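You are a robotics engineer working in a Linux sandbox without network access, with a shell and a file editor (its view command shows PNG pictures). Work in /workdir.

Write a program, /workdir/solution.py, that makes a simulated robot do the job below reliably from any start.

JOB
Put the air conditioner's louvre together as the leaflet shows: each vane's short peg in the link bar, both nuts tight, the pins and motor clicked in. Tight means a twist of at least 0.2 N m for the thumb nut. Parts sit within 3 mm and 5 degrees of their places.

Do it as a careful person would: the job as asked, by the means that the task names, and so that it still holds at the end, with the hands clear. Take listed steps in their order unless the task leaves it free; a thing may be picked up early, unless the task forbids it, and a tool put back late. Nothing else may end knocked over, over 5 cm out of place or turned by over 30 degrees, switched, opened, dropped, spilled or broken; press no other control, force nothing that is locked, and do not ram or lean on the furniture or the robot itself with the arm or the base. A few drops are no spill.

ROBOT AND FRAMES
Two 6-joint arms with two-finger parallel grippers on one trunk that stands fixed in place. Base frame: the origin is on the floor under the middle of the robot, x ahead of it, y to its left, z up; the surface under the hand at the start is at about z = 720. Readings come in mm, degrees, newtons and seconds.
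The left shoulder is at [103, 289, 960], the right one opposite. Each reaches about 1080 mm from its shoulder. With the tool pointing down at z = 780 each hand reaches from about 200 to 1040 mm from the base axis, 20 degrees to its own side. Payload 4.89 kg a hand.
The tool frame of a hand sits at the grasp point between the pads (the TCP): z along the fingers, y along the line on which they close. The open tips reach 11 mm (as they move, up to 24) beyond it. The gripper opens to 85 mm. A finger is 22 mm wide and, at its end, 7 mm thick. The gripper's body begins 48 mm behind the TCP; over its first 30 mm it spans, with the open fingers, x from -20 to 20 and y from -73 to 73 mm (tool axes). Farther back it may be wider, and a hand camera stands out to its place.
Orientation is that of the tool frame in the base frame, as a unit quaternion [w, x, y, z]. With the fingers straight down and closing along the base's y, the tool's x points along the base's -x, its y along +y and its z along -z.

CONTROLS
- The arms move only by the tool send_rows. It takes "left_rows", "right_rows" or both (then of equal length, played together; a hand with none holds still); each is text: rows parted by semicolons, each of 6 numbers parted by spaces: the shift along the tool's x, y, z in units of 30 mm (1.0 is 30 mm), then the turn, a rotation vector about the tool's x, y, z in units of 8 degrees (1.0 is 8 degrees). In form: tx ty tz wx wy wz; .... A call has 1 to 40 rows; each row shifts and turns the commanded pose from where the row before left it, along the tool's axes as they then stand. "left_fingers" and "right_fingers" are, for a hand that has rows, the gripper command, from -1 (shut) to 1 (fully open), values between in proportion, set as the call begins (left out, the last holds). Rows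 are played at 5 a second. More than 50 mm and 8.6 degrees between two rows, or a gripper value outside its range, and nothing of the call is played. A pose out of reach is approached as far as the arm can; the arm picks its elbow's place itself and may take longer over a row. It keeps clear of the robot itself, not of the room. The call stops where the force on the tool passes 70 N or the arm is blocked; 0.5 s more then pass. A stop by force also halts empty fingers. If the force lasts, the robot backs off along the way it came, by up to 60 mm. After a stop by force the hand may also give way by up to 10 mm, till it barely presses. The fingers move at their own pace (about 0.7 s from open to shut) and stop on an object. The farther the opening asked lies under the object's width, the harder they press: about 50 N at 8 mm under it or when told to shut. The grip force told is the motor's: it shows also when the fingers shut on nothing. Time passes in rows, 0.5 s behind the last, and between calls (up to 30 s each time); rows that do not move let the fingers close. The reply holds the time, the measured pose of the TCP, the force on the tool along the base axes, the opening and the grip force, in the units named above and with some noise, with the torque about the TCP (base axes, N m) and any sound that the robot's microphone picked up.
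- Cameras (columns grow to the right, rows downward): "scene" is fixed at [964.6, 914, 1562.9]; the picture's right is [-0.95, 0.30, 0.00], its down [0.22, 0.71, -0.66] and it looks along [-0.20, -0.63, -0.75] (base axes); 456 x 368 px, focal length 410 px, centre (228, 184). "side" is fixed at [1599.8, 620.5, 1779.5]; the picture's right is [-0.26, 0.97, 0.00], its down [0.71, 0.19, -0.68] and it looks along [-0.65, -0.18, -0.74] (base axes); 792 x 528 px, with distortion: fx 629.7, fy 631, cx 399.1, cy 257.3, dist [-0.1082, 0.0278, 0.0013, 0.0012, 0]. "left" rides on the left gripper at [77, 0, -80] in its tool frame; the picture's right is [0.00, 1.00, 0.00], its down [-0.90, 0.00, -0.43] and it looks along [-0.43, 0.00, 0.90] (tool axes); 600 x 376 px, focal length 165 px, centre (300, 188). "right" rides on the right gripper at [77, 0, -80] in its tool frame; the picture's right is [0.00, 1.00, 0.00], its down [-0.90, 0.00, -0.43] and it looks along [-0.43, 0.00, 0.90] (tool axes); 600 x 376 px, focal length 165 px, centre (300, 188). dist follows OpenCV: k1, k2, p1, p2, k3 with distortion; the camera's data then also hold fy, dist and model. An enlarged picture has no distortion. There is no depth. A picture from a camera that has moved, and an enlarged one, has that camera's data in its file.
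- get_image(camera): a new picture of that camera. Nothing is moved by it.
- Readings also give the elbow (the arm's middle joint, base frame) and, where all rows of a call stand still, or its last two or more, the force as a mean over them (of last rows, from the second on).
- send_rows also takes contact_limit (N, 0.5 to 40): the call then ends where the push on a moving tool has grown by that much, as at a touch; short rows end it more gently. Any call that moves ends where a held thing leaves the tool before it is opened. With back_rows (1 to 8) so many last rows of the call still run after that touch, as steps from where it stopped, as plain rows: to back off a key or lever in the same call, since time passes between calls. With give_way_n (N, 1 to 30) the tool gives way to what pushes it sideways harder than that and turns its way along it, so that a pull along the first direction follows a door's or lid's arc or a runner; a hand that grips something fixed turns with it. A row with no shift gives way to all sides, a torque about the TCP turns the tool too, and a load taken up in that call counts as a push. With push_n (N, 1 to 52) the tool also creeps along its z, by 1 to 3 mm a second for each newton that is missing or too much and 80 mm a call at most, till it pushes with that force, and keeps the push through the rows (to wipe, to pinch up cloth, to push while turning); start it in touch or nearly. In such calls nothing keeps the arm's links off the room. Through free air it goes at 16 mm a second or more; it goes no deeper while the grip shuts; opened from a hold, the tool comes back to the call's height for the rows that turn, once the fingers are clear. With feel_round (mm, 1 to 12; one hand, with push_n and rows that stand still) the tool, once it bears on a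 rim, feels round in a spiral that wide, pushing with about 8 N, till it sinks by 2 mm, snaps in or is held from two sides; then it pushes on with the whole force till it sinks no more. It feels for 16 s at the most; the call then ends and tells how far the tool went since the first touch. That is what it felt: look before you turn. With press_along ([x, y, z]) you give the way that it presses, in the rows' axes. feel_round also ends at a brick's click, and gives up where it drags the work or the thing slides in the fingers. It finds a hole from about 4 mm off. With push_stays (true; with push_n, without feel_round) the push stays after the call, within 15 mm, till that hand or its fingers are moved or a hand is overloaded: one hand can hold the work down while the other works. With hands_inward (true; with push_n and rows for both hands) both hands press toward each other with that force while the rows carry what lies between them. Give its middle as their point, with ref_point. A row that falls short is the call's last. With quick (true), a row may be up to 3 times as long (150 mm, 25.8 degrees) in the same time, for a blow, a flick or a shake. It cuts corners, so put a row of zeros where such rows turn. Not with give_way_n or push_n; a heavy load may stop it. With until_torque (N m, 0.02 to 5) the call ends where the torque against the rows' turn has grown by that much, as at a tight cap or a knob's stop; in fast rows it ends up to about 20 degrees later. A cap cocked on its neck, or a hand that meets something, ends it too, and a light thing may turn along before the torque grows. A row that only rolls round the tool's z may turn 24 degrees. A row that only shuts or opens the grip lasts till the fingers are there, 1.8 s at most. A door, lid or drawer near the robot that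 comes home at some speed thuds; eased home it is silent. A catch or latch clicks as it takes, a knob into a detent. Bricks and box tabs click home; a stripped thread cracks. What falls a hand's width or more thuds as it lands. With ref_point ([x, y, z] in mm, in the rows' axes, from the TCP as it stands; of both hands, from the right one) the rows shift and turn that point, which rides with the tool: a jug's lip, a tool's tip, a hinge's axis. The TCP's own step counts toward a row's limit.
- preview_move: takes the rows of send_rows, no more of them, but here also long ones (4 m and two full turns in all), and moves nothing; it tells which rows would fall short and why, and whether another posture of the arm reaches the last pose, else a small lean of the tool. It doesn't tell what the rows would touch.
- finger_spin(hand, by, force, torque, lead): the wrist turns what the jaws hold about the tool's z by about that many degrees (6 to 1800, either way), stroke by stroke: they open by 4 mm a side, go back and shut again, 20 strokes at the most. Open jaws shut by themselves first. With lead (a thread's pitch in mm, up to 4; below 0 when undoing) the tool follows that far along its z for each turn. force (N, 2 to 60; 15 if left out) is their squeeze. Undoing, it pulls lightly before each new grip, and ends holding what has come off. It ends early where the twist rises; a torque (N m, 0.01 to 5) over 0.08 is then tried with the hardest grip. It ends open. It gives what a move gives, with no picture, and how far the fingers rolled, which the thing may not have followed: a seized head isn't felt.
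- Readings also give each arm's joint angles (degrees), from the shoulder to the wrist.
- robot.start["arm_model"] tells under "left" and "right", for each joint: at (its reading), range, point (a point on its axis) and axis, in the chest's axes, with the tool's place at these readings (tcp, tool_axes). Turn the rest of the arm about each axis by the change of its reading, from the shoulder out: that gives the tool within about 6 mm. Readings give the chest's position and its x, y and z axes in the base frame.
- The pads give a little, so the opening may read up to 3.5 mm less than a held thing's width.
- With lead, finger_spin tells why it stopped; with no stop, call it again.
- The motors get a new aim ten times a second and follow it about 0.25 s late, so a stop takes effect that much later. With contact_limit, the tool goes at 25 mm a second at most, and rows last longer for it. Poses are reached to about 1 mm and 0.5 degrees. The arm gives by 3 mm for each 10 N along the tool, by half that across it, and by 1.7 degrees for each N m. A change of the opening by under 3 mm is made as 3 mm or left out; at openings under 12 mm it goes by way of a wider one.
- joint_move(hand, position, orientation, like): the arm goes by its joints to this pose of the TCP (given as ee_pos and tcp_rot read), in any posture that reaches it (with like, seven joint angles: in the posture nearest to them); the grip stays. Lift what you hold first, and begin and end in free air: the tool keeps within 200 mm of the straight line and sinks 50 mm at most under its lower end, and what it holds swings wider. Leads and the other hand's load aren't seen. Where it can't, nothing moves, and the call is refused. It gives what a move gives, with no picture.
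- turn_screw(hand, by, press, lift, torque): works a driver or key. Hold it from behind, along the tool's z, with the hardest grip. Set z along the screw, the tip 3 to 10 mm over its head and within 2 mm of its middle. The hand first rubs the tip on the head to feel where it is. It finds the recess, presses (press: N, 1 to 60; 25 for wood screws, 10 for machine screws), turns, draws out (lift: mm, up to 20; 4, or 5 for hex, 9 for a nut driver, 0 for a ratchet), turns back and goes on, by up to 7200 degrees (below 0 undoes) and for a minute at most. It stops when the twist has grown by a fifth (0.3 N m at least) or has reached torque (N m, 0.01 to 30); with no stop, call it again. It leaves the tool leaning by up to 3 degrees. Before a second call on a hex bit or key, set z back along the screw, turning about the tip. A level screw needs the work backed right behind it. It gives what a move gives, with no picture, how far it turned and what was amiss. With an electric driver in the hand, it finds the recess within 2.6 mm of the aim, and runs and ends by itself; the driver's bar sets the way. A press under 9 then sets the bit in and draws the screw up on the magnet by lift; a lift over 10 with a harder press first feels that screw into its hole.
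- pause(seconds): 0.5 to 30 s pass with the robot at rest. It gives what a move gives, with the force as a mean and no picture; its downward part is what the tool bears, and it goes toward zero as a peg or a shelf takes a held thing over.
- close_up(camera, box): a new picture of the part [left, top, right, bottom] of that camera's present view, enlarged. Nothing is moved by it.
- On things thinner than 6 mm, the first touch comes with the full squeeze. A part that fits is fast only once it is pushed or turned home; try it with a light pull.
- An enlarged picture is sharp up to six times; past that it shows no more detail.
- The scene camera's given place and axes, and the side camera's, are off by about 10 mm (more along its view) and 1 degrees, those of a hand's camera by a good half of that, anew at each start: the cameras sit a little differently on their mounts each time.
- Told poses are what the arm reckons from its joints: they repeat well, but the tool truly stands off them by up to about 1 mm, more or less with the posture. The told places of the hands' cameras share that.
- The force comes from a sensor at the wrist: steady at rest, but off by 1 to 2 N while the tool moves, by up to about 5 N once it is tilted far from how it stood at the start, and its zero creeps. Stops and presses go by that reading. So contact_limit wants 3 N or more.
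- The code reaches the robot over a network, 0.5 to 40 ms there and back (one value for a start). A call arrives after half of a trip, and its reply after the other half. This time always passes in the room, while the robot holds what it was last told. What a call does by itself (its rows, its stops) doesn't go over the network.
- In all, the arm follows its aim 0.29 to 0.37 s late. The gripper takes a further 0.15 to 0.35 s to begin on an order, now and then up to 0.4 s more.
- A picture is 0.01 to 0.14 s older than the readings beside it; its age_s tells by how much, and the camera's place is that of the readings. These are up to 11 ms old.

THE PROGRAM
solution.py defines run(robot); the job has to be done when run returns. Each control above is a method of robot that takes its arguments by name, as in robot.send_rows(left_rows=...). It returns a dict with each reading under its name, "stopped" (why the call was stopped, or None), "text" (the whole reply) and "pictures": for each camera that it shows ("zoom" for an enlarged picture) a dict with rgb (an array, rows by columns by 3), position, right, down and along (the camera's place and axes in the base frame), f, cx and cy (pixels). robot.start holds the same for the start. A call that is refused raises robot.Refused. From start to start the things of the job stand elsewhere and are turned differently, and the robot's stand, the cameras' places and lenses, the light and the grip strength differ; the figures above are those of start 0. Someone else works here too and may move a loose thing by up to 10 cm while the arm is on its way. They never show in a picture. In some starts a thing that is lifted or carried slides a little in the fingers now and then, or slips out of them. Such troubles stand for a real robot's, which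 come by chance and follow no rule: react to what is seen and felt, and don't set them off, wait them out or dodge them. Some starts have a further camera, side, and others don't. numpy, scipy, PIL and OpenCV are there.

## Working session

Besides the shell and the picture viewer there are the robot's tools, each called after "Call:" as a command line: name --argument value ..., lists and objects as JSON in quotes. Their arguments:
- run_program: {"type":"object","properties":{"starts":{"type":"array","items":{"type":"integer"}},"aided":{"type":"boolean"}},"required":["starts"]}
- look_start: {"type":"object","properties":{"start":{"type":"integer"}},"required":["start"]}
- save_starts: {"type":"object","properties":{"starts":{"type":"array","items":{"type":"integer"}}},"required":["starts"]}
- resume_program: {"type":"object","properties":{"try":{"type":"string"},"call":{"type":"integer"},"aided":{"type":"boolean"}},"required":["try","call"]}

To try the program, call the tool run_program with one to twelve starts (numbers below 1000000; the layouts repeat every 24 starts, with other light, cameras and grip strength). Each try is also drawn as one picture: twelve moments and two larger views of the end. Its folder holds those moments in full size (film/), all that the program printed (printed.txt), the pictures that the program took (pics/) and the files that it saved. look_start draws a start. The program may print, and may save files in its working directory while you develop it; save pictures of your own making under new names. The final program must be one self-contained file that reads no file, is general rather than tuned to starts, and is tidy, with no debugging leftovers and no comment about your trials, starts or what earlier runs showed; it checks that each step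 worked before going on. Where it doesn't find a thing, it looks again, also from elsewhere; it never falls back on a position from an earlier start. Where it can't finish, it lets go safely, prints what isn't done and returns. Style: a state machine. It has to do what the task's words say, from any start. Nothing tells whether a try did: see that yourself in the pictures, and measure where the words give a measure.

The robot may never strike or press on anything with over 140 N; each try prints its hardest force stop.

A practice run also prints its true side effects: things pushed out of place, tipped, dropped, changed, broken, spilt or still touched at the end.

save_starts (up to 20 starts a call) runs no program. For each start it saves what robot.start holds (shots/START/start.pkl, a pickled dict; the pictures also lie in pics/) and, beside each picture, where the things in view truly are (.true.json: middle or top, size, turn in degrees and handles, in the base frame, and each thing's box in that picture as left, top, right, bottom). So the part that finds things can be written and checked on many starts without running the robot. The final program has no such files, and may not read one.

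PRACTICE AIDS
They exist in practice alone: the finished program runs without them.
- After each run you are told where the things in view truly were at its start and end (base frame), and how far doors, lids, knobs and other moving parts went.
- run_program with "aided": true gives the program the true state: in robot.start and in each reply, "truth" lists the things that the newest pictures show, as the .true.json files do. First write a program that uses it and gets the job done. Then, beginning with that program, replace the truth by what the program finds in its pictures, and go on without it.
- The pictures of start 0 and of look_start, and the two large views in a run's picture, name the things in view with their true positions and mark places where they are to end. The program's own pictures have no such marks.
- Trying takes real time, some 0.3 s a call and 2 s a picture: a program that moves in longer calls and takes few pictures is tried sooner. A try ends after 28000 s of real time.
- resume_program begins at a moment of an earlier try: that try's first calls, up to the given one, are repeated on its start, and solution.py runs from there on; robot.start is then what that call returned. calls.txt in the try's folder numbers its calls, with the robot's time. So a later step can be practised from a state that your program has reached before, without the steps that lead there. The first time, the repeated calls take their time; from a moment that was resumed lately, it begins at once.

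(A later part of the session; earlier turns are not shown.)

```bash
cd /workdir; cat src/35_search.py; cat dev/lib2.py dev/x.py build.sh l.sh; awk 'length>120{print FILENAME": "FNR": "$0}' src/*.py
```

```text
# ---------------------------------------------------------------- finding things on the table

PLAN_LEVEL = TABLE + 16
FINE = (3, 2.2, 1.5, 1, 0.8, 0.6, 0.5, 0.4)     # how far edges are looked for, round by round
LOOSE, STANDING = (8, 8, 8, 15, 15, 15), (10, 10, 0.02, 0.05, 0.05, 5)       # how far a pose may be off
ON_TABLE, IN_FRAME = (3, 3, 0.5, 0.03, 0.03, 1), (1.5, 1.5, 3, 2, 2, 4)
ON_PIVOTS = (0.2, 0.2, 0.3, 0.2, 0.2, 6)
IN_HAND, IN_OTHER_HAND = (4, 0.5, 4, 5, 10, 5), (1, 1, 1, 1.5, 1.5, 1.5)
DOUBTFUL, FAIR, SURE = 0.45, 0.62, 0.7      # shares of a thing's outline that the pictures bear out
UNLIKELY = (0.012, 0.003)       # the support that a pose has to gain for each mm and degree off the expected one
NUDGES = grid(range(-10, 11), range(-10, 11), [0])


def plan_view(views, middle, size, pixel, level=PLAN_LEVEL):
    """The views drawn as one picture from straight above, true to scale at that level; pixel is in mm."""
    height, (columns, rows) = 1e4, (np.array(size) / pixel).astype(int)
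    camera = Pose([*middle[:2], level + height], np.diag([1.0, -1.0, -1.0]))
    plan = dict(rgb=np.zeros((rows, columns, 3), np.uint8), f=height / pixel, cx=columns / 2, cy=rows / 2)
    places = View(plan, camera).on_level(np.mgrid[:rows, :columns][::-1].transpose(1, 2, 0), level)
    nearest, source = np.full((rows, columns), np.inf), np.zeros((rows, columns), np.uint8)
    for number, view in enumerate(views, 1):
        coarse = places[::4, ::4]
        shown = view.shows(coarse.reshape(-1, 3)).reshape(coarse.shape[:2]).astype(np.uint8)
        shown = cv2.resize(cv2.erode(shown, np.ones((3, 3))), (columns, rows), interpolation=cv2.INTER_NEAREST)
        distance = np.where(shown, np.linalg.norm(places - view.camera.p, axis=2), np.inf)
        shrink = pixel * view.f / (view.camera.p[2] - level)
        rgb = cv2.GaussianBlur(view.rgb, (0, 0), max(0.35 * shrink, 0.1))
        better = distance < nearest
        plan["rgb"][better] = cv2.remap(rgb, view.project(places).astype(np.float32), None, cv2.INTER_CUBIC)[better]
        nearest[better], source[better] = distance[better], number
    plan = View(plan, camera)
    plan.valid &= (source > 0) & (cv2.morphologyEx(source, cv2.MORPH_GRADIENT, np.ones((7, 7))) == 0)
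    return plan


def paint_map(colours, paint):
    """How well each of the colours fits that paint (0 to 1)."""
    red, green, blue = np.moveaxis(colours, -1, 0)
    measures = ((red - blue) / (red + blue + 20), 0.05), ((red + green + blue) / 3, 25)
    return np.prod([np.clip(np.minimum(measure - low, high - measure) / soft + 0.7, 0, 1)
                    for (measure, soft), (low, high) in zip(measures, paint)], axis=0)


@functools.lru_cache(None)
def template(kind, way):
    """A thing that lies that way, as seen from above and from the middle of its paint.

    Gives its pose, its edge samples, the directions across them, places on the paint and places just beside it."""
    patch = way.patch or kind.shape
    centre, radius = patch.bounds
    pose = Pose(-way.rotation @ centre, way.rotation)
    eye, steps = pose.local(1e4 * EZ), np.linspace(-radius - 5, radius + 5, 90)
    places = grid(steps, steps, [0])
    on, near, beside = (patch.hides(eye, pose.local(places - 2 * radius * EZ), swell) for swell in (-0.8, 2, 5))
    samples, across, _ = kind.shape.visible_outline(eye)
    pose = pose.shifted(-np.median(pose(samples)[:, 2]) * EZ)
    return (pose, evenly(pose(samples), 90), evenly(across @ pose.R.T, 90),
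            evenly(places[on], 23), evenly(places[beside & ~near], 23))


def likely_poses(kind, plan, most):
    """The poses at which the plan looks most like a thing of that kind."""
    centre, radius = kind.shape.bounds
    pixel = (plan.camera.p[2] - PLAN_LEVEL) / plan.f
    tolerance = int(np.ceil((0.8 + radius / 70) / pixel))
    margin = int((radius + 25) / pixel)
    edges = [np.int16(layer) - cv2.blur(layer, (int(20 / pixel),) * 2) for layer in plan.edge_maps(tolerance)]
    paints = list({way.paint for way in kind.ways})
    maps = np.pad(edges + [np.int16(255 * paint_map(plan.smooth, paint) * plan.valid) for paint in paints],
                  ((0, 0), (margin,) * 2, (margin,) * 2))
    strides = np.array([1, maps.shape[2], maps[0].size])

    def mean_at(seeds, places, layers):
        offsets = np.round(places[:, :2] * [1, -1] / pixel) @ strides[:2] + layers * strides[2]
        return maps.take(offsets.astype(int)[:, None] + seeds).sum(0, dtype=np.int16) / (255 * len(places))

    found = []
    for way in kind.ways:
        paint = DIRECTIONS + paints.index(way.paint)
        seeds = np.argwhere(cv2.blur(maps[paint], (3, 3))[::tolerance, ::tolerance] > 100) @ strides[1::-1] * tolerance
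        for yaw in np.arange(0, way.period, np.degrees(1.5 * tolerance * pixel / radius)):
            turned = Pose(R=turn(EZ, yaw))
            pose, *places = template(kind, way)
            samples, across, on, beside = map(turned, places)
            layers = plan.layers(across)
            hopeful = seeds[mean_at(seeds, on[::3], paint) > 0.45]
            hopeful = hopeful[mean_at(hopeful, samples[::7], layers[::7]) > 0.05]
            scores = (mean_at(hopeful, samples, layers) * mean_at(hopeful, on, paint)
                      * (1 - 0.6 * mean_at(hopeful, beside, paint)))
            found += [(scores[i], hopeful[i], turned, pose) for i in np.argsort(-scores)[:4 * most] if scores[i] > 0.03]
    poses = []
    for score, seed, turned, pose in sorted(found, key=lambda entry: -entry[0])[:100 * most]:
        pose = turned.shifted(plan.on_level(np.array(divmod(seed, strides[1])[::-1]) - margin, PLAN_LEVEL)) @ pose
        near = [other for other in poses if np.linalg.norm((pose(centre) - other(centre))[:2]) < 8 + 0.2 * radius]
        if len(near) < 4 and all(np.trace(pose.R.T @ other.R) < 2.7 for other in near):
            poses.append(pose)
            if len(poses) == most:
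                break
    return poses


def settle(kind, rough, views):
    """The thing that the views show at about that pose in the plan; its height and tilt are still unknown."""
    shape = kind.shape
    middle, radius = rough(shape.bounds[0]), shape.bounds[1]
    views = [view for view in views if view.shows(rough(evenly(shape.balls[:, :3], 20))).any()]
    if not views:
        return Thing(kind, rough, 0.0)
    sight = min(([*middle[:2], PLAN_LEVEL] - view.camera.p for view in views), key=np.linalg.norm)
    rises = np.arange(0, 27 if kind.loose else 1, 2.0) - height_over_table(placed(shape.balls, rough))
    aside = np.arange(-1, 2) * (0.5 + radius / 80) if kind.loose else np.arange(-14, 15, 2.0)
    shifts = (np.outer(rises, sight / sight[2])[:, None] + grid(aside, aside, [0])).reshape(-1, 3)
    axes = axes_from(EZ, np.cross(EZ, rough.z if abs(rough.z[2]) < 0.9 else rough.x))
    options = []
    for tip in Rotation.from_rotvec(kind.wobble @ axes.T, degrees=True).as_matrix():
        pose = Pose(middle + tip @ (rough.p - middle), tip @ rough.R)
        scores = sum(view.agreement(shape, pose, shifts, 2) for view in views)
        options.append((scores.max(), pose.shifted(shifts[scores.argmax()])))
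    return refit(kind, max(options, key=lambda option: option[0])[1], views)


def painted(kind, pose, views):
    """How well the views show the thing's paint where it should be (0 to 1)."""
    way = max(kind.ways, key=lambda way: way.rotation[2] @ pose.R[2])
    places = pose(evenly((way.patch or kind.shape).balls[:, :3], 40))
    pixels = [np.round(view.project(places[view.shows(places, (kind.shape, pose))])).astype(int) for view in views]
    colours = np.vstack([view.smooth[spots[:, 1], spots[:, 0]] for view, spots in zip(views, pixels)])
    return float(np.mean(paint_map(colours, way.paint))) if len(colours) else 0.0


def refit(kind, rough, views):
    """The thing that the views show within a few mm of that pose, or of one that looks like it."""
    reaches = np.array([1.5, 1.2, 1, 0.8, 0.6, 0.5, 0.4]) * (1 + min(kind.shape.bounds[1], 100 if kind.loose else 200) / 70)
    for _ in range(4 if kind.lookalikes else 1):
        pose, edges = fit(kind.shape, rough, views, reaches, LOOSE if kind.loose else STANDING)
        if not kind.doubt[0] <= edges <= kind.doubt[1]:
            break
        start, rough = rough, likeliest(kind, pose, views)
        if max(start.gap_to(rough)) < 0.4:
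            break
    sunk = height_over_table(placed(kind.shape.balls, pose)) < -6
    return Thing(kind, pose, 0.0 if sunk else edges * min(1.0, 0.3 + painted(kind, pose, views)))


def track(shape, expected, views, slack, anchor, turns, shifts):
    """The pose of a body that may have turned and shifted about the anchor from where it is expected, and its support."""
    starts = []
    for rotation in turns:
        start = anchor @ Pose(R=rotation) @ anchor.inverse() @ expected
        scores = sum(view.agreement(shape, start, shifts @ anchor.R.T, 3) for view in views)
        starts.append((scores.max(), start.shifted(anchor.R @ shifts[scores.argmax()])))
    options = []
    for start in [expected] + [start for _, start in sorted(starts, key=lambda entry: -entry[0])[:3]]:
        pose, quality = fit(shape, start, views, FINE, slack, anchor)
        quality -= np.dot(anchor.gap_to(pose @ expected.inverse() @ anchor), UNLIKELY)
        options.append((pose, quality, samples_seen(shape, pose, views)))
    plenty = 0.6 * max(count for *_, count in options) + 1      # a pose that hides most of the body proves little
    return max(options, key=lambda option: option[1] * min(option[2] / plenty, 1))[:2]


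def remeasure(thing, views):
    """Renews the pose of a thing that stands on the table, if the views show enough of it."""
    if samples_seen(*thing.body, views) > 40:
        pose, quality = track(*thing.body, views, STANDING, thing.pose, [turn(EZ, yaw) for yaw in range(-5, 6)], NUDGES)
        if quality > DOUBTFUL:
            thing.pose = pose


def shoved(thing, views):
    """The thing where the views show it, if it has been shoved by up to 120 mm and 40 degrees."""
    shifts, options = grid(range(-120, 121, 4), range(-120, 121, 4), [0]), []
    for yaw in range(-40, 41, 2):
        pose = Pose(thing.pose.p, turn(EZ, yaw) @ thing.pose.R)
        scores = sum(view.agreement(thing.kind.shape, pose, shifts, 3) for view in views)
        options.append((scores.max(), pose.shifted(shifts[scores.argmax()])))
    starts = [thing.pose] + [pose for _, pose in sorted(options, key=lambda option: -option[0])[:4]]
    return max((refit(thing.kind, start, views) for start in starts), key=lambda option: option.support)


def overlap(thing, other, eye):
    """The share of the thing that lies in the other one, or in line with it as seen from the eye."""
    shape, pose = other.body
    places = thing.pose(evenly(thing.kind.shape.balls[:, :3], 40))
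    return shape.hides(pose.local(eye), pose.local(places + 50 * unit(places - eye)), 2.0).mean()


def distinct(guesses, views):
    """The guesses that are borne out and are not another reading of a surer one; the surest first."""
    def evidence(thing):
        balls = placed(thing.kind.shape.balls, thing.pose)
        footprint = (np.linalg.norm(balls[:, :2] - thing.middle[:2], axis=1) + balls[:, 3]).max()
        return thing.support * footprint ** 0.3

    things = []
    for thing in sorted(guesses, key=evidence, reverse=True):
        eyes = [thing.middle + 1e4 * EZ]
        if thing.support < SURE:
            eyes += sorted((view.camera.p for view in views), key=lambda eye: np.linalg.norm(eye - thing.middle))[:2]
        rivals = [other for other in things if 0.4 < other.kind.shape.bounds[1] / thing.kind.shape.bounds[1] < 2.5]
        if thing.support > DOUBTFUL and all(overlap(thing, other, eye) < 0.6 for other in rivals for eye in eyes):
            things.append(thing)
    return things


def guesses(kinds, plan, views):
    """What the pictures may show; kinds maps each kind to the number of poses that are tried for it."""
    return [settle(kind, pose, views) for kind, most in kinds.items() for pose in likely_poses(kind, plan, most)]

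import pickle,time,os,sys
np.set_printoptions(precision=2,suppress=True,linewidth=170,legacy='1.25')
NFIT=[0]; T0=time.time(); NCALL=[0]; RESUME=None
LOG=open('log.txt','a',buffering=1)
def log(*a): print('[%d]'%NCALL[0],*a,file=LOG)
_print=print
def print(*a,**k):
    if 'file' in k: return _print(*a,**k)
    log('>>>',*a)
    if not str(a[0]).startswith('Done'): _print('[%d]'%NCALL[0],' '.join(map(str,a))[:150])
KINDS={k.name:k for k in (PARTS_TRAY,VANE_TRAY)+PARTS}; SHAPES={id(k.shape):k.name for k in KINDS.values()}
_call=Arm.call
def _logged(self,control,**k):
    r=_call(self,control,**k); NCALL[0]+=1
    if control!='close_up':
        rows=k.get(self.name+'_rows',''); opts={a.split('_')[-1] if a.endswith('fingers') else a:round(b,2) if isinstance(b,float) else b for a,b in k.items() if not a.endswith('_rows')}
        log(self.name[0],control[:6],rows.count(';')+1,opts or '',self.pose.p,'w%.1f'%self.width,'F',self.read('ft_force'),'STOP '+str(r['stopped'])[11:95] if r.get('stopped') else '',
            ' | '.join(l for l in r['text'].split('\n') if not l.startswith(('left','right','chest','clock','stopped','stops so'))))
    return r
Arm.call=_logged
def overlay(views,bodies,text,name):
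    ims=[]
    for v in views:
        im=(255*(v.rgb[:,:,::-1]/255.)**.7).astype(np.uint8)
        for shape,pose in bodies:
            for r in v.match(shape,pose,0.5):
                ok=r[8]>0.1 and abs(r[6])<0.35+0.8*r[7]
                cv2.circle(im,tuple(int(x) for x in np.round(v.project(r[:3])*8)),7,(0,255,0) if ok else (0,0,255),-1,cv2.LINE_AA,3)
        cv2.putText(im,text,(5,15),0,0.5,(0,255,255),1); ims.append(im)
    os.makedirs('fits',exist_ok=True)
    for i,im in enumerate(ims): cv2.imwrite('fits/%s%s.jpg'%(name,'abcdefgh'[i] if len(ims)>1 else ''),im)
def report(who,shape,start,views,anchor,pose,q):
    a=anchor or start; tw=Pose().twist_to(a.inverse()@pose@start.inverse()@a); name='%04d'%NCALL[0]+'_'+who[:9]
    log('   fit',who,SHAPES.get(id(shape),'frame'),'q%.2f'%q,'d',tw[:3],np.degrees(tw[3:])); overlay(views,[(shape,pose)],'%s %.2f'%(name,q),name)
_fit,_track=fit,track
def fit(shape,start,views,reaches,slack,anchor=None):
    pose,q=_fit(shape,start,views,reaches,slack,anchor); who=sys._getframe(1).f_code.co_name
    if who in('pick_up','hand_over','remeasure') and len(views)==1: report(who,shape,start,views,anchor,pose,q)
    if who=='calibrate': log('calibrated %.2f'%q)
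    return pose,q
def track(shape,start,views,slack,anchor,turns,shifts):
    pose,q=_track(shape,start,views,slack,anchor,turns,shifts); who=sys._getframe(1).f_code.co_name.replace("measure_",""); (len(views)==1 or start.gap_to(pose)[0]>2) and report(who,shape,start,views,anchor,pose,q); return pose,q
def desc(k,g): return 'grip%d slant %d tips %s'%(GRIPS[k].index(g.grip),angle_between(g.pose.z,-EZ),np.round(g.tips,1))
def brief(T): return '; '.join('%s %d,%d,%d/%d q%d'%(t.kind.name.split()[-1],*t.middle,angle_between(t.pose.z,EZ),100*t.support) for t in T)
VIEWS=[]; _view_of,_survey,_inspect,_best_pick=Cell.view_of,Cell.survey,Cell.inspect,best_pick
def view_of(s,*a,**k): VIEWS.append(_view_of(s,*a,**k)); del VIEWS[:-8]; return VIEWS[-1]
def keep(name,V): pickle.dump([dict(rgb=v.rgb,f=v.f,cx=v.centre[0]+.5,cy=v.centre[1]+.5,cam=(v.camera.p,v.camera.R),tool=(v.tool.p,v.tool.R),w=50) for v in V],open(name,'wb'))
def survey(s):
    try: _survey(s)
    finally: keep('survey_%d.pkl'%NCALL[0],VIEWS)
    log('survey frame',s.frame.pose.p,'%.1f'%bearing(s.frame.pose.x),brief([s.frame,*s.trays,*s.parts]))
def inspect(s,t,k):
    P=_inspect(s,t,k); log('inspected',t,brief(P)); n='%04d_inspect'%NCALL[0]; overlay(VIEWS[-2:],[p.body for p in s.parts],n,n); return P
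def best_pick(c,T,target):
    t=time.process_time(); p=_best_pick(c,T,target)
    log('pick',*((p.arm.name,desc(p.thing.kind,p.grasp),'lean %d'%angle_between((p.thing.pose@p.grasp.pose).z,-EZ),'open',p.opening,'cost %.0f'%p.cost,p.thing.middle) if p else ['none']),'cpu %.1f'%(time.process_time()-t)); return p
Cell.view_of,Cell.survey,Cell.inspect=view_of,survey,inspect
def store(j,name):
    c=j.cell; T=lambda L:[(t.kind.name,t.pose.p,t.pose.R,t.support) for t in L if t]; os.makedirs('states',exist_ok=True)
    pickle.dump(dict(call=NCALL[0],state=name,frame=T([c.frame]),trays=T(c.trays),parts=T(c.parts),steps=c.steps_done,surveys=c.surveys,shift=c.shifts,tried=[(p.p,p.R) for p in c.tried],
        job=dict(to_fit=j.to_fit,inserted=j.inserted,securings=j.securings,is_tight=j.is_tight,troubles=j.troubles,fumbles=j.fumbles,has_searched=j.has_searched,last_seen=j.last_seen),
        arms=[((a.mount.p,a.mount.R),a.load and (a.load.name,GRIPS[a.load].index(a.grasp.grip),a.grasp.pose.p,a.grasp.pose.R),a.asked) for a in c.arms]),open('states/%d.pkl'%NCALL[0],'wb'))
def restore(j,path):
    c=j.cell; d=pickle.load(open(path,'rb')); K={**KINDS,'frame':frame_after(d['steps'])}; T=lambda L:[Thing(K[a],Pose(p,R),s) for a,p,R,s in L]
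    NCALL[0]=d['call']; c.frame=(T(d['frame'])+[None])[0]; c.trays=T(d['trays']); c.parts=T(d['parts']); c.steps_done=d['steps']; c.surveys=d['surveys']; c.shifts=d['shift'] if isinstance(d['shift'],dict) else {'frame':d['shift']}; c.tried=[Pose(*p) for p in d['tried']]
    if c.trays: c.surroundings[1:]=[(BACKGROUND,c.far_side())]
    j.__dict__.update(d['job'])
    for a,(m,l,w) in zip(c.arms,d['arms']):
        a.mount=Pose(*m); a.asked=w; a.is_calibrated=True
        if l: a.load=KINDS[l[0]]; a.grasp=Grasp(GRIPS[a.load][l[1]],Pose(l[2],l[3]))
    return d['state']
_measure_swings=measure_swings
def measure_swings(c):
    r=_measure_swings(c); print('swings',*('%.1f'%r[x] for x in HOLES)); return r
class Halt(Exception): pass
STOP=lambda j,name: False
PREP=lambda j: None
def _wrap(name):
    f=getattr(Job,name)
    def g(s):
        if name=='calibrate' and RESUME and not NCALL[0]:
            st=restore(s,'/workdir/runs/'+RESUME); return PREP(s) or getattr(s,st)
        a=s.holder; log('==',name,'step',s.cell.steps_done,'t%.0f'%s.cell.arms[0].readings['clock'],*([a.name,desc(a.load,a.grasp)] if a else []))
        if name in('review','plan','carry','check','survey','recover'): store(s,name)
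        if STOP(s,name): raise Halt()
        return f(s)
    setattr(Job,name,g)
for _n in [n for n,f in vars(Job).items() if callable(f) and n not in('run','__init__')]: _wrap(_n)
def run(robot):
    try: Job(robot).run()
    except Halt: pass
    except Exception as e:
        import traceback; tb=traceback.extract_tb(e.__traceback__); m=('CRASH',repr(e),' < '.join(f'{f.name}:{f.lineno}' for f in tb[::-1][:7])); _print(*m); log(*m)
    finally: log('wall %.0f cpu %.0f'%(time.time()-T0,time.process_time()))
_fit2=fit
def fit(shape,start,views,reaches,slack,anchor=None):
    pose,q=_fit(shape,start,views,reaches,slack,anchor); f=sys._getframe(1); who=f.f_code.co_name
    if who in('pick_up','hand_over','remeasure') and len(views)==1: report(who,shape,start,views,anchor,pose,q)
    if who=='calibrate': log('calibrated %.2f'%q)
    if who=='<genexpr>' and slack is ON_PIVOTS:
        fl=f.f_back.f_locals if 'target' in f.f_back.f_locals else f.f_locals; t=fl['target']; SW.append((q,bearing(pose.x@t.R)))
        if len(SW)==7: log('   swing x',fl.get('x'),'eye',t.local(views[0].camera.p),'q%.2f %.1f'%max(SW)); SW.clear()
    return pose,q
SW=[]
_run=run
def run(robot):
    global RESUME,STOP,PREP
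    if robot.start['clock']>2000:
        RESUME='024_start114/states/1068.pkl'
        def PREP(j):
            c=j.cell; c.frame.pose=c.frame.pose.shifted(np.array([35,-4,0])); c.shifts={}
            for a in c.arms: a.asked=a.width
    else:
        RESUME='024_start104/states/303.pkl'
        def STOP(j,name):
            if j.cell.steps_done==8 and name=='plan':
                put_back(j.cell); return True
    _run(robot)
#!/bin/bash
cd /workdir; cat src/*.py "$@" > solution.py; python3 -c "import ast;ast.parse(open('solution.py').read())"
#!/bin/bash
# l.sh run [from to]: the log without plain moves
d=$(ls -d /workdir/runs/$1* | head -1); [ "$1" = - ] && d=$(ls -d /workdir/runs/* | tail -1)
awk -v a=${2:-0} -v b=${3:-99999} '{n=substr($1,2)+0} n>=a&&n<=b' $d/log.txt | grep -v "^\[[0-9]*\] [lr] send_r [0-9]*  \[[^a-z]*w[^a-z]*$" | grep -v "^\[[0-9]*\] [lr] send_r [0-9]* {'fingers': [-0-9.]*} \[[^a-z]*w[^a-z]*$" | sed "s/  */ /g; s/\[ /[/g; s/(left hand): //; s/(right hand): //; s/the force on the tool changed by as much as.*asked/touch/; s/'contact_limit'/cl/" | cut -c1-${W:-260}
src/25_models.py: 19:     for end, axis, wall in ((1, 0, -116), (0, 0, 116), (1, 1, CHANNEL - 7), (0, 1, CHANNEL + 7), (1, 2, -CHANNEL_DEPTH)):
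src/25_models.py: 209:     """The frame with the parts of so many steps in it. The link and the vanes have play, so their edges are left out."""
src/35_search.py: 135:     reaches = np.array([1.5, 1.2, 1, 0.8, 0.6, 0.5, 0.4]) * (1 + min(kind.shape.bounds[1], 100 if kind.loose else 200) / 70)
src/35_search.py: 148:     """The pose of a body that may have turned and shifted about the anchor from where it is expected, and its support."""
src/45_grasps.py: 58:     """Where the tool can stand when it is slant degrees off the grip's axis: its axes, and places and costs, best first."""
src/45_grasps.py: 77:     points = np.vstack([grid(along, [width / 2], [shut], [0]), grid(along, [side + PAD_THICKNESS], [open_, open_ - 6], [0]),
src/45_grasps.py: 156:             gaps.append(gap_to_shapes(placed(hand_balls(opening), moving.pose.shifted(-back * moving.pose.z)), body, 10))
src/60_plans.py: 150:     spots = np.vstack([balls[:, :2], *((ball[:2] + ring * (ball[3] + margin * share)) for ball in balls for share in (0.4, 1))])
src/60_plans.py: 151:     layers = [np.column_stack([spots, np.tile([TABLE + height, radius], (len(spots), 1))]) for height, radius in ((8, 3), (18, 6))]
src/60_plans.py: 173:         stances.append((load[:, 2].mean() - bottom + abs(pitch) / 20, tool.shifted(-np.r_[load[:, :2].mean(0), bottom])))
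src/60_plans.py: 222:                for arm, pose, lean in riding_poses(cell, thing) for cost, shift in moves if np.linalg.norm(shift) > 2.5 * step]
src/60_plans.py: 234:                    for arm in cell.arms for grasp in standard_grasps(kind)) for kind, place in LEAFLET[cell.steps_done:])
src/60_plans.py: 263:             if gap_to_shapes(balls + [*shift, 0], bodies) < needed or np.abs((slid + shift) @ tray.pose.R).max() > OVERHANG:
src/60_plans.py: 289:     bodies = [(shape, pose) for shape, pose in cell.assembly() if shape is not VANE.shape or np.linalg.norm(pose.p - origin) > 1]
src/65_skills.py: 62:         pose, quality = track(kind.shape, target, [view], IN_FRAME, target, [np.eye(3)], np.outer(np.arange(0, 11, 0.5), EZ))
src/65_skills.py: 264:         eye, marks = cell.frame.pose.local(tool(CAMERA_MOUNT.p)), cell.frame.pose.local(seat.p + np.array([8 * EZ, offset]))
```

```bash
cd /workdir; ls runs | tail -10; for r in 106 107 109 110; do echo == $r; cat runs/029_start$r*/printed.txt | cut -c1-140 | head -24; done; W=170 ./l.sh 029_start107 232 246;  W=170 ./l.sh 029_start107 334 343
```

```text
026_start114
027_start114
028_start100
028_start102
028_start103
028_start105
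029_start106
029_start107
029_start109
029_start110
== 106
[98] Setback: the left arm did not arrive: stopped in row 30 (left hand): the held thing left the tool; the commanded pose is now the measur
[104] Setback: the vane is not seen in its place
[325] Setback: the left arm did not arrive: stopped in row 25 (left hand): the held thing left the tool; the commanded pose is now the measu
[331] Setback: the vane is not seen in its place
[747] Setback: the left arm did not arrive: stopped in row 18 (left hand): the held thing left the tool; the commanded pose is now the measu
[752] Setback: the pin is not seen in its place
[945] Setback: the pin did not come up
[1049] swings 0.1 1.1 0.1 0.7 1.8 -0.4 0.5
[1050] The louvre is together.
== 107
[242] Setback: the vane did not come up
[342] Setback: the fingers did not get hold of the vane
[893] swings 4.6 4.6 5.4 8.3 4.5 5.6 0.4
[955] swings 1.1 1.3 0.6 0.5 0.8 0.7 0.3
[956] The louvre is together.
== 109
[785] Setback: no pin is in sight
[945] swings 1.3 -2.9 -2.1 -2.8 -3.2 1.8 -1.0
[959] swings 1.4 -2.3 -2.2 -2.8 0.2 1.8 -0.5
[960] The louvre is together.
== 110
[247] Setback: the vane does not keep its place in the left hand
[326] Setback: the left arm did not arrive: stopped in row 4 (left hand): the held thing left the tool; the commanded pose is now the measur
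[840] swings -0.3 -1.4 0.7 0.4 -0.5 -1.0 -0.9
[841] The louvre is together.
[234] inspected [909.67 289.89 738.59] vane 909,290,737/99 q93
[234] pick left grip1 slant 105 tips [-3.7 0.9 125.3] lean 5 open 28 cost 42 [909.89 290.3 737.33] cpu 4.0
[234] == take step 5 t546
[236] fit pick_up vane q0.92 d [0.22 -0.02 0.06] [1.04 -0.36 -0.17]
[238] l send_r 10 {cl: 4.0} [880.2 226. 747. ] w27.6 F [0.1 0. -0.4] 
[240] l send_r 5 {cl: 20} [879.9 226.1 766.8] w8.3 F [0.5 -0.5 0.1] STOP row 5 the held thing left the tool; the commanded pose is now the measu 
[242] >>> Setback: the vane did not come up
[242] == recover step 5 t576
[242] == plan step 5 t576
[242] == choose step 5 t576
[246] inspected [909.89 290.3 737.33] vane 898,295,733/96 q91
[246] pick left grip0 slant 89 tips [-4. 4.8 94.5] lean 7 open 52 cost 44 [898.57 295.21 733.95] cpu 6.2
[246] == take step 5 t580
[335] inspected [984.1 509.45 732. ] vane 984,509,733/90 q83
[335] pick left grip3 slant 89 tips [4. 4.8 21.5] lean 8 open 52 cost 38 [984.52 509.74 733.52] cpu 1.8
[335] == take step 7 t774
[337] fit pick_up vane q0.87 d [-0.1 0.58 -0.47] [-0.55 0.3 -0.02]
[339] l send_r 10 {cl: 4.0} [956. 519.3 752.5] w52.5 F [0.1 0.8 -0.1] 
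[340] l send_r 4 {'fingers': -0.23} [955.7 518.8 753.5] w32.5 F [-0.2 0.5 0.8] STOP row 3 the held thing left the tool; the commanded pose is now the measu 
[342] >>> Setback: the fingers did not get hold of the vane
[342] == recover step 7 t799
[342] == plan step 7 t799
[342] == choose step 7 t799
```

```bash
cd /workdir; cat src/60_plans.py
```

```text
# ---------------------------------------------------------------- choosing grasps

CLEAR_OF_FRAME = {LINK: 160, VANE: 160, RAIL: 45, NUT: 35, PIN: 45, MOTOR: 45}       # heights over a part's place


def seats(arm, kind, grasp, target):
    """The poses, all alike to the target, in which this arm can fit the part with this grasp."""
    if not is_for_fitting(kind, grasp):
        return []
    spins = [0] if kind is VANE else np.array([0, 180]) + (90 - bearing(grasp.pose.y)) * (kind in ROUND)
    poses = [target @ Pose(R=turn(EZ, spin)) for spin in spins]
    return [pose for pose in poses if arm.reaches(pose @ grasp.pose, CLEAR_OF_FRAME[kind] * EZ)]


def fitting_grasps(arm, kind, target):
    return [grasp for grasp in standard_grasps(kind) if seats(arm, kind, grasp, target)]


class Pick:
    """How a thing is to be picked up."""

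    def __init__(self, thing, arm, grasp, opening, cost):
        self.thing, self.arm, self.grasp, self.opening, self.cost = thing, arm, grasp, opening, cost


def is_covered(cell, thing):
    balls = placed(thing.kind.shape.balls, thing.pose)
    others = [other.body for other in cell.parts if other is not thing]
    return any(gap_to_shapes(balls + [0, 0, rise, 0], others, 1) < -0.5 for rise in (6, 9, 12, 15, 18, 24))


def room_for_fingers(thing, grasp, bodies):
    """What the lack of room between the bodies costs, and the opening with which the fingers get in best."""
    options = [(np.inf, 0)]
    for margin in MARGINS:
        opening = round(grasp.width + 2 * margin)
        balls = placed(np.vstack([hand_balls(opening), hand_balls(round(grasp.width))]), thing.pose @ grasp.pose)
        below = gap_to_shapes(balls, bodies, 2)
        if below > 0.5 and grasp.fits(thing.kind, margin):
            beside = gap_to_shapes(balls + [0, 0, 2.5, 0], bodies, 3)
            options.append((4 * (3 - beside) + 2 * (2 - below) + 20 / margin - 3, opening))
    return min(options)


def roomiest(thing, arm, grasps, bodies):
    """The best pick by one of these grasps, which all have the same direction; None if none has room."""
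    best = None
    for grasp in grasps:
        if best and grasp.cost >= best.cost:
            break
        lack, opening = room_for_fingers(thing, grasp, bodies)
        if grasp.cost + lack < (best.cost if best else np.inf):
            best = Pick(thing, arm, grasp, opening, grasp.cost + lack)
    return best


def has_way_in(arm, tool, opening, bodies):
    """Whether the arm can go straight to this pose of the tool, along the fingers."""
    return (arm.reaches(tool, -BACK_OFF * tool.z) and gap_to_shapes(arm.posture(arm.solve(tool))[1], bodies, 20) > 15
            and all(gap_to_shapes(placed(hand_balls(opening), tool.shifted(-back * tool.z)), bodies, 1) > 0.5
                    for back in (8, 16, 30, BACK_OFF)))


def best_pick(cell, things, target):
    """The surest way to pick up one of these things for that target, or with no target just to move it.

    Gives None if there is no way."""
    kind, options = things[0].kind, []
    lasts = {arm: fitting_grasps(arm, kind, target) if target else [] for arm in cell.arms}
    for thing in things:
        burden = 25 * is_covered(cell, thing) + 60 * max(0.85 - thing.support, 0)
        for grasps, flip, arm in itertools.product(pick_grasps(thing, cell.bodies(thing)), (False, True), cell.arms):
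            grasps = [grasp.flipped() for grasp in grasps] if flip else grasps
            tool = thing.pose @ grasps[0].pose
            tries = cell.tries_near(tool)
            if tries < 2 and arm.reaches(tool, -BACK_OFF * tool.z):
                ready = not target or seats(arm, kind, grasps[0], target)
                for passes in [0] if ready else [n for n, fitter in ((1, cell.other(arm)), (2, arm)) if lasts[fitter]]:
                    cost = burden + 7 * passes + 15 * tries + 0.02 * np.linalg.norm(tool.p - arm.base)
                    options.append((cost + grasps[0].cost, cost, thing, arm, grasps, passes))
    picks = []
    for least, cost, thing, arm, grasps, passes in sorted(options, key=lambda option: option[0]):
        if picks and (least >= min(pick.cost for pick in picks) or len(picks) > 9):
            break
        bodies, fitter = cell.bodies(without=thing), cell.other(arm) if passes == 1 else arm
        pick = roomiest(thing, arm, grasps, bodies)
        if (pick and has_way_in(arm, thing.pose @ pick.grasp.pose, pick.opening, bodies)
                and (not passes or any(next_grasps(kind, pick.grasp, passes, lasts[fitter])))):
            pick.cost += cost
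            picks.append(pick)
    return min(picks, key=lambda pick: pick.cost, default=None)


def station(cell, giver, taking):
    """The pose, low over a tray, at which the giver can hand its load to the other hand; None if there is none."""
    grasps = {giver: giver.grasp, cell.other(giver): taking}
    left, right = (grasps[arm].pose for arm in cell.arms)
    axes = axes_from(left.z - right.z, left.z + right.z + 0.2 * left.x)
    middle, bodies = (left.p + right.p) / 2, cell.bodies()
    tray = cell.trays[0].pose.p
    inward = unit(np.array([600, 0, TABLE]) - tray)
    options = grid((0, 70, 140, 240, -70), (0, -70, 70), (90, 120, 150, 190, 240), (0, -20, 20, -40, 40),
                   (0, -20, 20), range(-180, 180, 30))
    for along, aside, height, swing, slope, roll in options[np.argsort(np.abs(options) @ [.15, .3, .3, .25, .3, .1])]:
        rotation = axes_from(turn(heading(swing), slope) @ heading(swing - 90), -EZ) @ turn(EZ, roll) @ axes.T
        pose = Pose(tray + along * inward + aside * np.cross(EZ, inward) + height * EZ - rotation @ middle, rotation)
        groups = []
        for arm, grasp in grasps.items():
            tool = pose @ grasp.pose
            if not arm.reaches(tool, -BACK_OFF * tool.z):
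                break
            balls = arm.balls(arm.solve(tool))
            if height_over_table(balls) < 55 or gap_to_shapes(balls, bodies, 30) < ROOM:
                break
            groups.append((balls, arm.posture(arm.solve(tool))[1]))
        else:
            if min(gap_between(groups[0][0], groups[1][1]), gap_between(groups[0][1], groups[1][0])) > 30:
                return pose
    return None


def next_pass(cell, giver, target):
    """The grasp by which the other hand takes the load on its way to the target, and the load's pose meanwhile.

    Gives None if the load cannot be passed on as it is held."""
    for passes, fitter in ((1, cell.other(giver)), (2, giver)):
        lasts = fitting_grasps(fitter, giver.load, target)
        for taking in itertools.islice(next_grasps(giver.load, giver.grasp, passes, lasts), 4):
            pose = station(cell, giver, taking)
            if pose:
                return taking, pose
    return None


# ---------------------------------------------------------------- making room

EASY_REACH = 800.0          # from an arm's base, level
VERTICAL_REACH = 900.0      # as far as the tool gets with the fingers straight down
OVERHANG = 105.0            # how far a tray may be slid along or across itself and is still safe on the table
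PINCH_OPENING = 16          # the opening with which the fingers go in between the vanes
STRADDLE = 10               # the opening with which the fingertips ride on a thing


def crowding(kind, pose, bodies, margin=16):
    """The share of the floor under and round a lying thing that the bodies take up."""
    balls = placed(evenly(kind.shape.balls, 16), pose)
    ring = np.array([heading(angle)[:2] for angle in range(0, 360, 45)])
    spots = np.vstack([balls[:, :2], *((ball[:2] + ring * (ball[3] + margin * share)) for ball in balls for share in (0.4, 1))])
    layers = [np.column_stack([spots, np.tile([TABLE + height, radius], (len(spots), 1))]) for height, radius in ((8, 3), (18, 6))]
    return np.mean(gaps_to_shapes(np.vstack(layers), bodies, 1) < 0)


def remoteness(cell, place, reach=EASY_REACH):
    return max(np.linalg.norm((place - cell.nearest_arm(place).base)[:2]) - reach, 0)


def in_the_way(cell, kind, target):
    """The loose parts that lie where a part of that kind has to go in."""
    bodies = [(kind.shape, target.shifted(rise * EZ)) for rise in (0, 15, 30)]
    return [part for part in cell.parts if gap_to_shapes(placed(part.kind.shape.balls, part.pose), bodies, 10) < 8]


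def resting_place(cell, arm):
    """The tool's pose for laying its load down as flat as can be, on a free part of a tray."""
    kind, held, bodies = arm.load, arm.grasp.pose.inverse(), cell.bodies()
    stances = []
    for pitch in range(-40, 41, 10):
        tool = pointing_down([0, 0, 0], 0) @ Pose(R=turn(EY, pitch))
        load = placed(kind.shape.balls, tool @ held)
        bottom = height_over_table(np.vstack([load, placed(hand_balls(round(arm.width)), tool)])) + TABLE
        stances.append((load[:, 2].mean() - bottom + abs(pitch) / 20, tool.shifted(-np.r_[load[:, :2].mean(0), bottom])))
    stance = min(stances, key=lambda entry: entry[0])[1]
    spots = [tray.pose(spot) for tray in cell.trays for spot in grid(range(-125, 126, 25), range(-90, 91, 30), [5])]
    options = []
    for spot, yaw in itertools.product(spots, range(0, 360, 30)):
        tool = Pose(spot, turn(EZ, yaw)) @ stance
        if arm.reaches(tool, BACK_OFF * EZ):
            cost = 1000 * crowding(kind, tool @ held, bodies) + remoteness(cell, spot) + 50 * cell.tries_near(tool)
            options.append((cost + 0.05 * np.linalg.norm(tool.p - arm.pose.p), tool))
    for _, tool in sorted(options, key=lambda option: option[0]):
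        if gap_to_shapes(arm.balls(arm.solve(tool), round(arm.width) + 10) + [0, 0, 3, 0], bodies, 3) > 2:
            return tool
    raise Setback(f"there is no room to put the {kind.name} down")


def riding_poses(cell, thing):
    """Arms and poses of their tools at which the fingertips just touch the top of the thing."""
    grip = GRIPS[thing.kind][0]
    if thing.kind in ROUND:
        spots = [thing.pose((grip.low + grip.high) / 2 * EZ)]
    else:
        spots = [thing.middle + along * thing.pose.R[:, 2 * (thing.kind is VANE)] for along in (0, -35, 35)]
    for lean, spot, arm in itertools.product((0, 15, 30, 42), spots, cell.arms):
        outward = bearing(spot - arm.base)
        for facing in (outward, outward + 180) if lean else bearing(thing.pose.z) + np.array([0, 180]):
            tool = Pose(R=turn(heading(outward - 90), lean)) @ pointing_down([0, 0, 0], facing)
            tips = placed(finger_ends(STRADDLE), tool)
            lowest = tips[tips[:, 2] < tips[:, 2].min() + 1, :3].mean(0)
            for height in np.arange(30, -10, -1.0):
                pose = tool.shifted(spot + height * EZ - lowest)
                if gap_to_shapes(placed(hand_balls(STRADDLE), pose), [thing.body], 1) < 0.3:
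                    yield from [(arm, pose, lean)] if arm.reaches(pose, BACK_OFF * EZ) else []
                    break


def best_drag(cell, thing):
    """How the fingertips can best drag a thing that no hand gets hold of: the arm, the tool's pose and the shift."""
    bodies, balls = cell.bodies(without=thing), placed(thing.kind.shape.balls, thing.pose) + [0, 0, 2, 0]
    needed = min(gap_to_shapes(balls, bodies, 1), 0) - 0.7
    step, moves = 2.5 if thing.kind in ROUND else 10.0, []
    for direction in map(heading, range(0, 360, 15)):
        for shift in np.outer(np.arange(1, 9) * step, direction):
            if gap_to_shapes(balls + [*shift, 0], bodies, 1) < needed:
                break
            off_trays = min(np.abs(tray.pose.local(thing.middle + shift)[:2] * [1 / TRAY_LENGTH, 1 / TRAY_WIDTH]).max()
                            for tray in cell.trays) - 0.5
            moves.append((200 * crowding(thing.kind, thing.pose.shifted(shift), bodies, 12) + 150 * max(off_trays, 0)
                          + 0.5 * remoteness(cell, thing.middle + shift) + 0.05 * np.linalg.norm(shift), shift))
    options = [(cost + 0.3 * lean + 40 * cell.tries_near(pose.shifted(shift)), arm, pose, shift)
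               for arm, pose, lean in riding_poses(cell, thing) for cost, shift in moves if np.linalg.norm(shift) > 2.5 * step]
    for _, arm, pose, shift in sorted(options, key=lambda option: option[0]):
        if arm.reaches(pose.shifted(shift), BACK_OFF * EZ) and all(
                gap_to_shapes(placed(hand_balls(STRADDLE), pose.shifted(share * shift)), bodies, 2) > 1
                for share in np.linspace(0, 1, 5)):
            return arm, pose, shift
    return None


def is_within_reach(cell, frame):
    """Whether all the parts that are left could be fitted if the frame had this pose."""
    return all(any(seats(arm, kind, grasp, (frame @ place).shifted(12 * unit((frame.p - arm.base) * [1, 1, 0])))
                   for arm in cell.arms for grasp in standard_grasps(kind)) for kind, place in LEAFLET[cell.steps_done:])


def frame_shift(cell):
    """The shortest shift that brings the frame within reach, past the other things if that can be."""
    frame, options = cell.frame.pose, []
    balls, bodies = placed(frame_after(0).shape.balls, frame) + [0, 0, 2, -1], cell.bodies(without=cell.frame)
    for swing in (0, -15, 15, -30, 30, -45, 45):
        direction, hits = heading(bearing(cell.nearest_arm(frame.p).base - frame.p) + swing), 0
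        for distance in range(10, 150, 10):
            hits += gap_to_shapes(balls + [*(distance * direction), 0], bodies, 1) < 0
            if is_within_reach(cell, frame.shifted((distance - 10) * direction)):
                options.append((distance + 50 * hits, distance * direction))
                break
    if not options:
        raise Setback("the frame is out of reach")
    return min(options, key=lambda option: option[0])[1]


def tray_shift(cell, part):
    """The shift of the vane tray that brings a remote part on it as near as need be or can be; None if none helps."""
    tray, options = cell.trays[1], []
    balls = placed(tray.kind.shape.balls, tray.pose)
    others = [cell.frame, cell.trays[0], *(other for other in cell.parts if not is_over(tray, other.middle))]
    bodies, slid = [other.body for other in others], cell.shifts.get(tray.kind.name, 0)
    needed = min(gap_to_shapes(balls, bodies) - 2, 10)
    for swing in (0, -15, 15, -30, 30, -45, 45):
        direction = heading(bearing(cell.nearest_arm(part.middle).base - part.middle) + swing)
        for shift in np.outer(range(10, 160, 10), direction):
            if gap_to_shapes(balls + [*shift, 0], bodies) < needed or np.abs((slid + shift) @ tray.pose.R).max() > OVERHANG:
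                break
            gain = remoteness(cell, part.middle, VERTICAL_REACH) - remoteness(cell, part.middle + shift, VERTICAL_REACH)
            if gain > 25 and is_over(tray, part.middle):
                options.append((gain - 0.1 * np.linalg.norm(shift), shift))
    return max(options, key=lambda option: option[0])[1] if options else None


def best_handle(cell, thing, shift):
    """The arm, the width and the tool's pose in the thing's frame for sliding the frame or the vane tray that far."""
    (width, grasps), bodies = handles(thing.kind), cell.bodies(without=thing)
    options = []
    for grasp, arm in itertools.product(grasps, cell.arms):
        tool = thing.pose @ grasp
        if all(arm.reaches(tool.shifted(by), 70 * EZ) for by in (0, shift)):
            cost = np.linalg.norm(tool.p - arm.base) + 3 * angle_between(tool.z, -EZ) + 100 * cell.tries_near(tool)
            options.append((cost + 0.1 * abs(arm.solve(tool)[5]), arm, tool, grasp))
    for _, arm, tool, grasp in sorted(options, key=lambda option: option[0]):
        if gap_to_shapes(placed(hand_balls(round(width + 2 * MARGINS[0])), tool), bodies, 3) > 2:
            return arm, width, grasp
    raise Setback(f"no hand gets hold of the {thing.kind.name}")


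def best_pinch(cell, place):
    """The arm and the tool's pose in the frame for pinching the blade of the vane at that place."""
    origin = cell.frame.pose(place.p)
    bodies = [(shape, pose) for shape, pose in cell.assembly() if shape is not VANE.shape or np.linalg.norm(pose.p - origin) > 1]
    bodies += cell.bodies(without=cell.frame)
    for pinch in blade_pinches():
        tool = cell.frame.pose @ place @ pinch
        for arm in sorted(cell.arms, key=lambda arm: np.linalg.norm(tool.p - arm.base)):
            if (has_way_in(arm, tool, PINCH_OPENING, bodies)
                    and gap_to_shapes(placed(hand_balls(PINCH_OPENING), tool), bodies, 2) > 1):
                return arm, place @ pinch
    raise Setback("no hand gets at the vane that has swung")
```

```bash
cd /workdir; for d in runs/028* runs/029*; do echo $d $(awk '/ fit frame /{f[$1]=1} / fit fitted /{n++; if(!($1 in f)) s=s" "$1$4} END{print n, s}' $d/log.txt); done; W=150 ./l.sh 029_start109 700 790 | grep -v "fit \|inspected" | head -50; W=170 ./l.sh 029_start106 938 946; grep -n "70 N\|passed\|STOP" runs/029_start106/log.txt | grep -v "changed by\|left the" | cut -c1-200 | head
```

```text
runs/028_start100 27
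runs/028_start102 27
runs/028_start103 27
runs/028_start105 27
runs/029_start106 38 [577]thumb [592]thumb
runs/029_start107 27
runs/029_start109 27 [408]thumb
runs/029_start110 27
[700] >>> Done: pin (16 of 18)
[700] == plan step 16 t1830
[700] == choose step 16 t1830
[704] pick none cpu 0.9
[704] == make_room step 16 t1835
[704] pick none cpu 0.9
[707] l send_r 21 {cl: 4.0} [422.7 119.5 759.4] w10.0 F [0.1 0.5 1.4] STOP row 17 touch; the comma 
[709] l send_r 6 {cl: 15} [414.8 132.3 758.1] w10.4 F [0.2 -0.4 0.3] 
[711] == plan step 16 t1856
[711] == choose step 16 t1856
[715] == search step 16 t1860
[785] == plan step 16 t1970
[785] >>> Setback: no pin is in sight
[785] == recover step 16 t1970
[785] == survey step 16 t1970
[939] fit pick_up pin q0.98 d [0.28 0.26 0.03] [-0.08 0.35 -0.35]
[941] r send_r 10 {cl: 4.0} [454.8 92. 751.2] w18.7 F [0.6 -0.4 0.6] 
[943] r send_r 5 {cl: 20} [455. 91.8 770.5] w0.0 F [0.5 -0.2 -0.8] STOP row 5 the held thing left the tool; the commanded pose is now the meas 
[945] >>> Setback: the pin did not come up
[945] == recover step 16 t2509
[945] == plan step 16 t2509
[945] == choose step 16 t2509
686:[566] l finger 1 {'hand': 'left', 'by': 1080, 'lead': 1.0, 'torque': 0.06, 'force': 15} [873.2 119.5 913.9] w38.7 F [ 1.8 -0.6  1.2] STOP t the wrist rose to the torque asked for fingers rolled: 1
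702:[580] l finger 1 {'hand': 'left', 'by': 1080, 'lead': 1.0, 'torque': 0.06, 'force': 15} [872.8 119.8 913.6] w38.7 F [ 1.8 -0.8  0.3] STOP t the wrist rose to the torque asked for fingers rolled: 0
719:[595] l finger 1 {'hand': 'left', 'by': 1080, 'lead': 1.0, 'torque': 0.06, 'force': 15} [872.8 119.8 913.5] w39.6 F [ 1.7 -0.5  0.6] STOP t the wrist rose to the torque asked for fingers rolled: 0
766:[628] l finger 1 {'hand': 'left', 'by': 1080, 'lead': 1.0, 'torque': 0.06, 'force': 15} [665.3 298.2 914.2] w38.5 F [2.3 0.3 1.1] STOP t the wrist rose to the torque asked for fingers rolled: 426.
1070:[864] l send_r 6 {'push_n': 40} [744.4 231.  913.7] w0.0 F [ 0.5 -0.9  5.2] STOP row 3 (left hand): the force on the tool passed its limit at 70 N (the readings are  heard: snap
```

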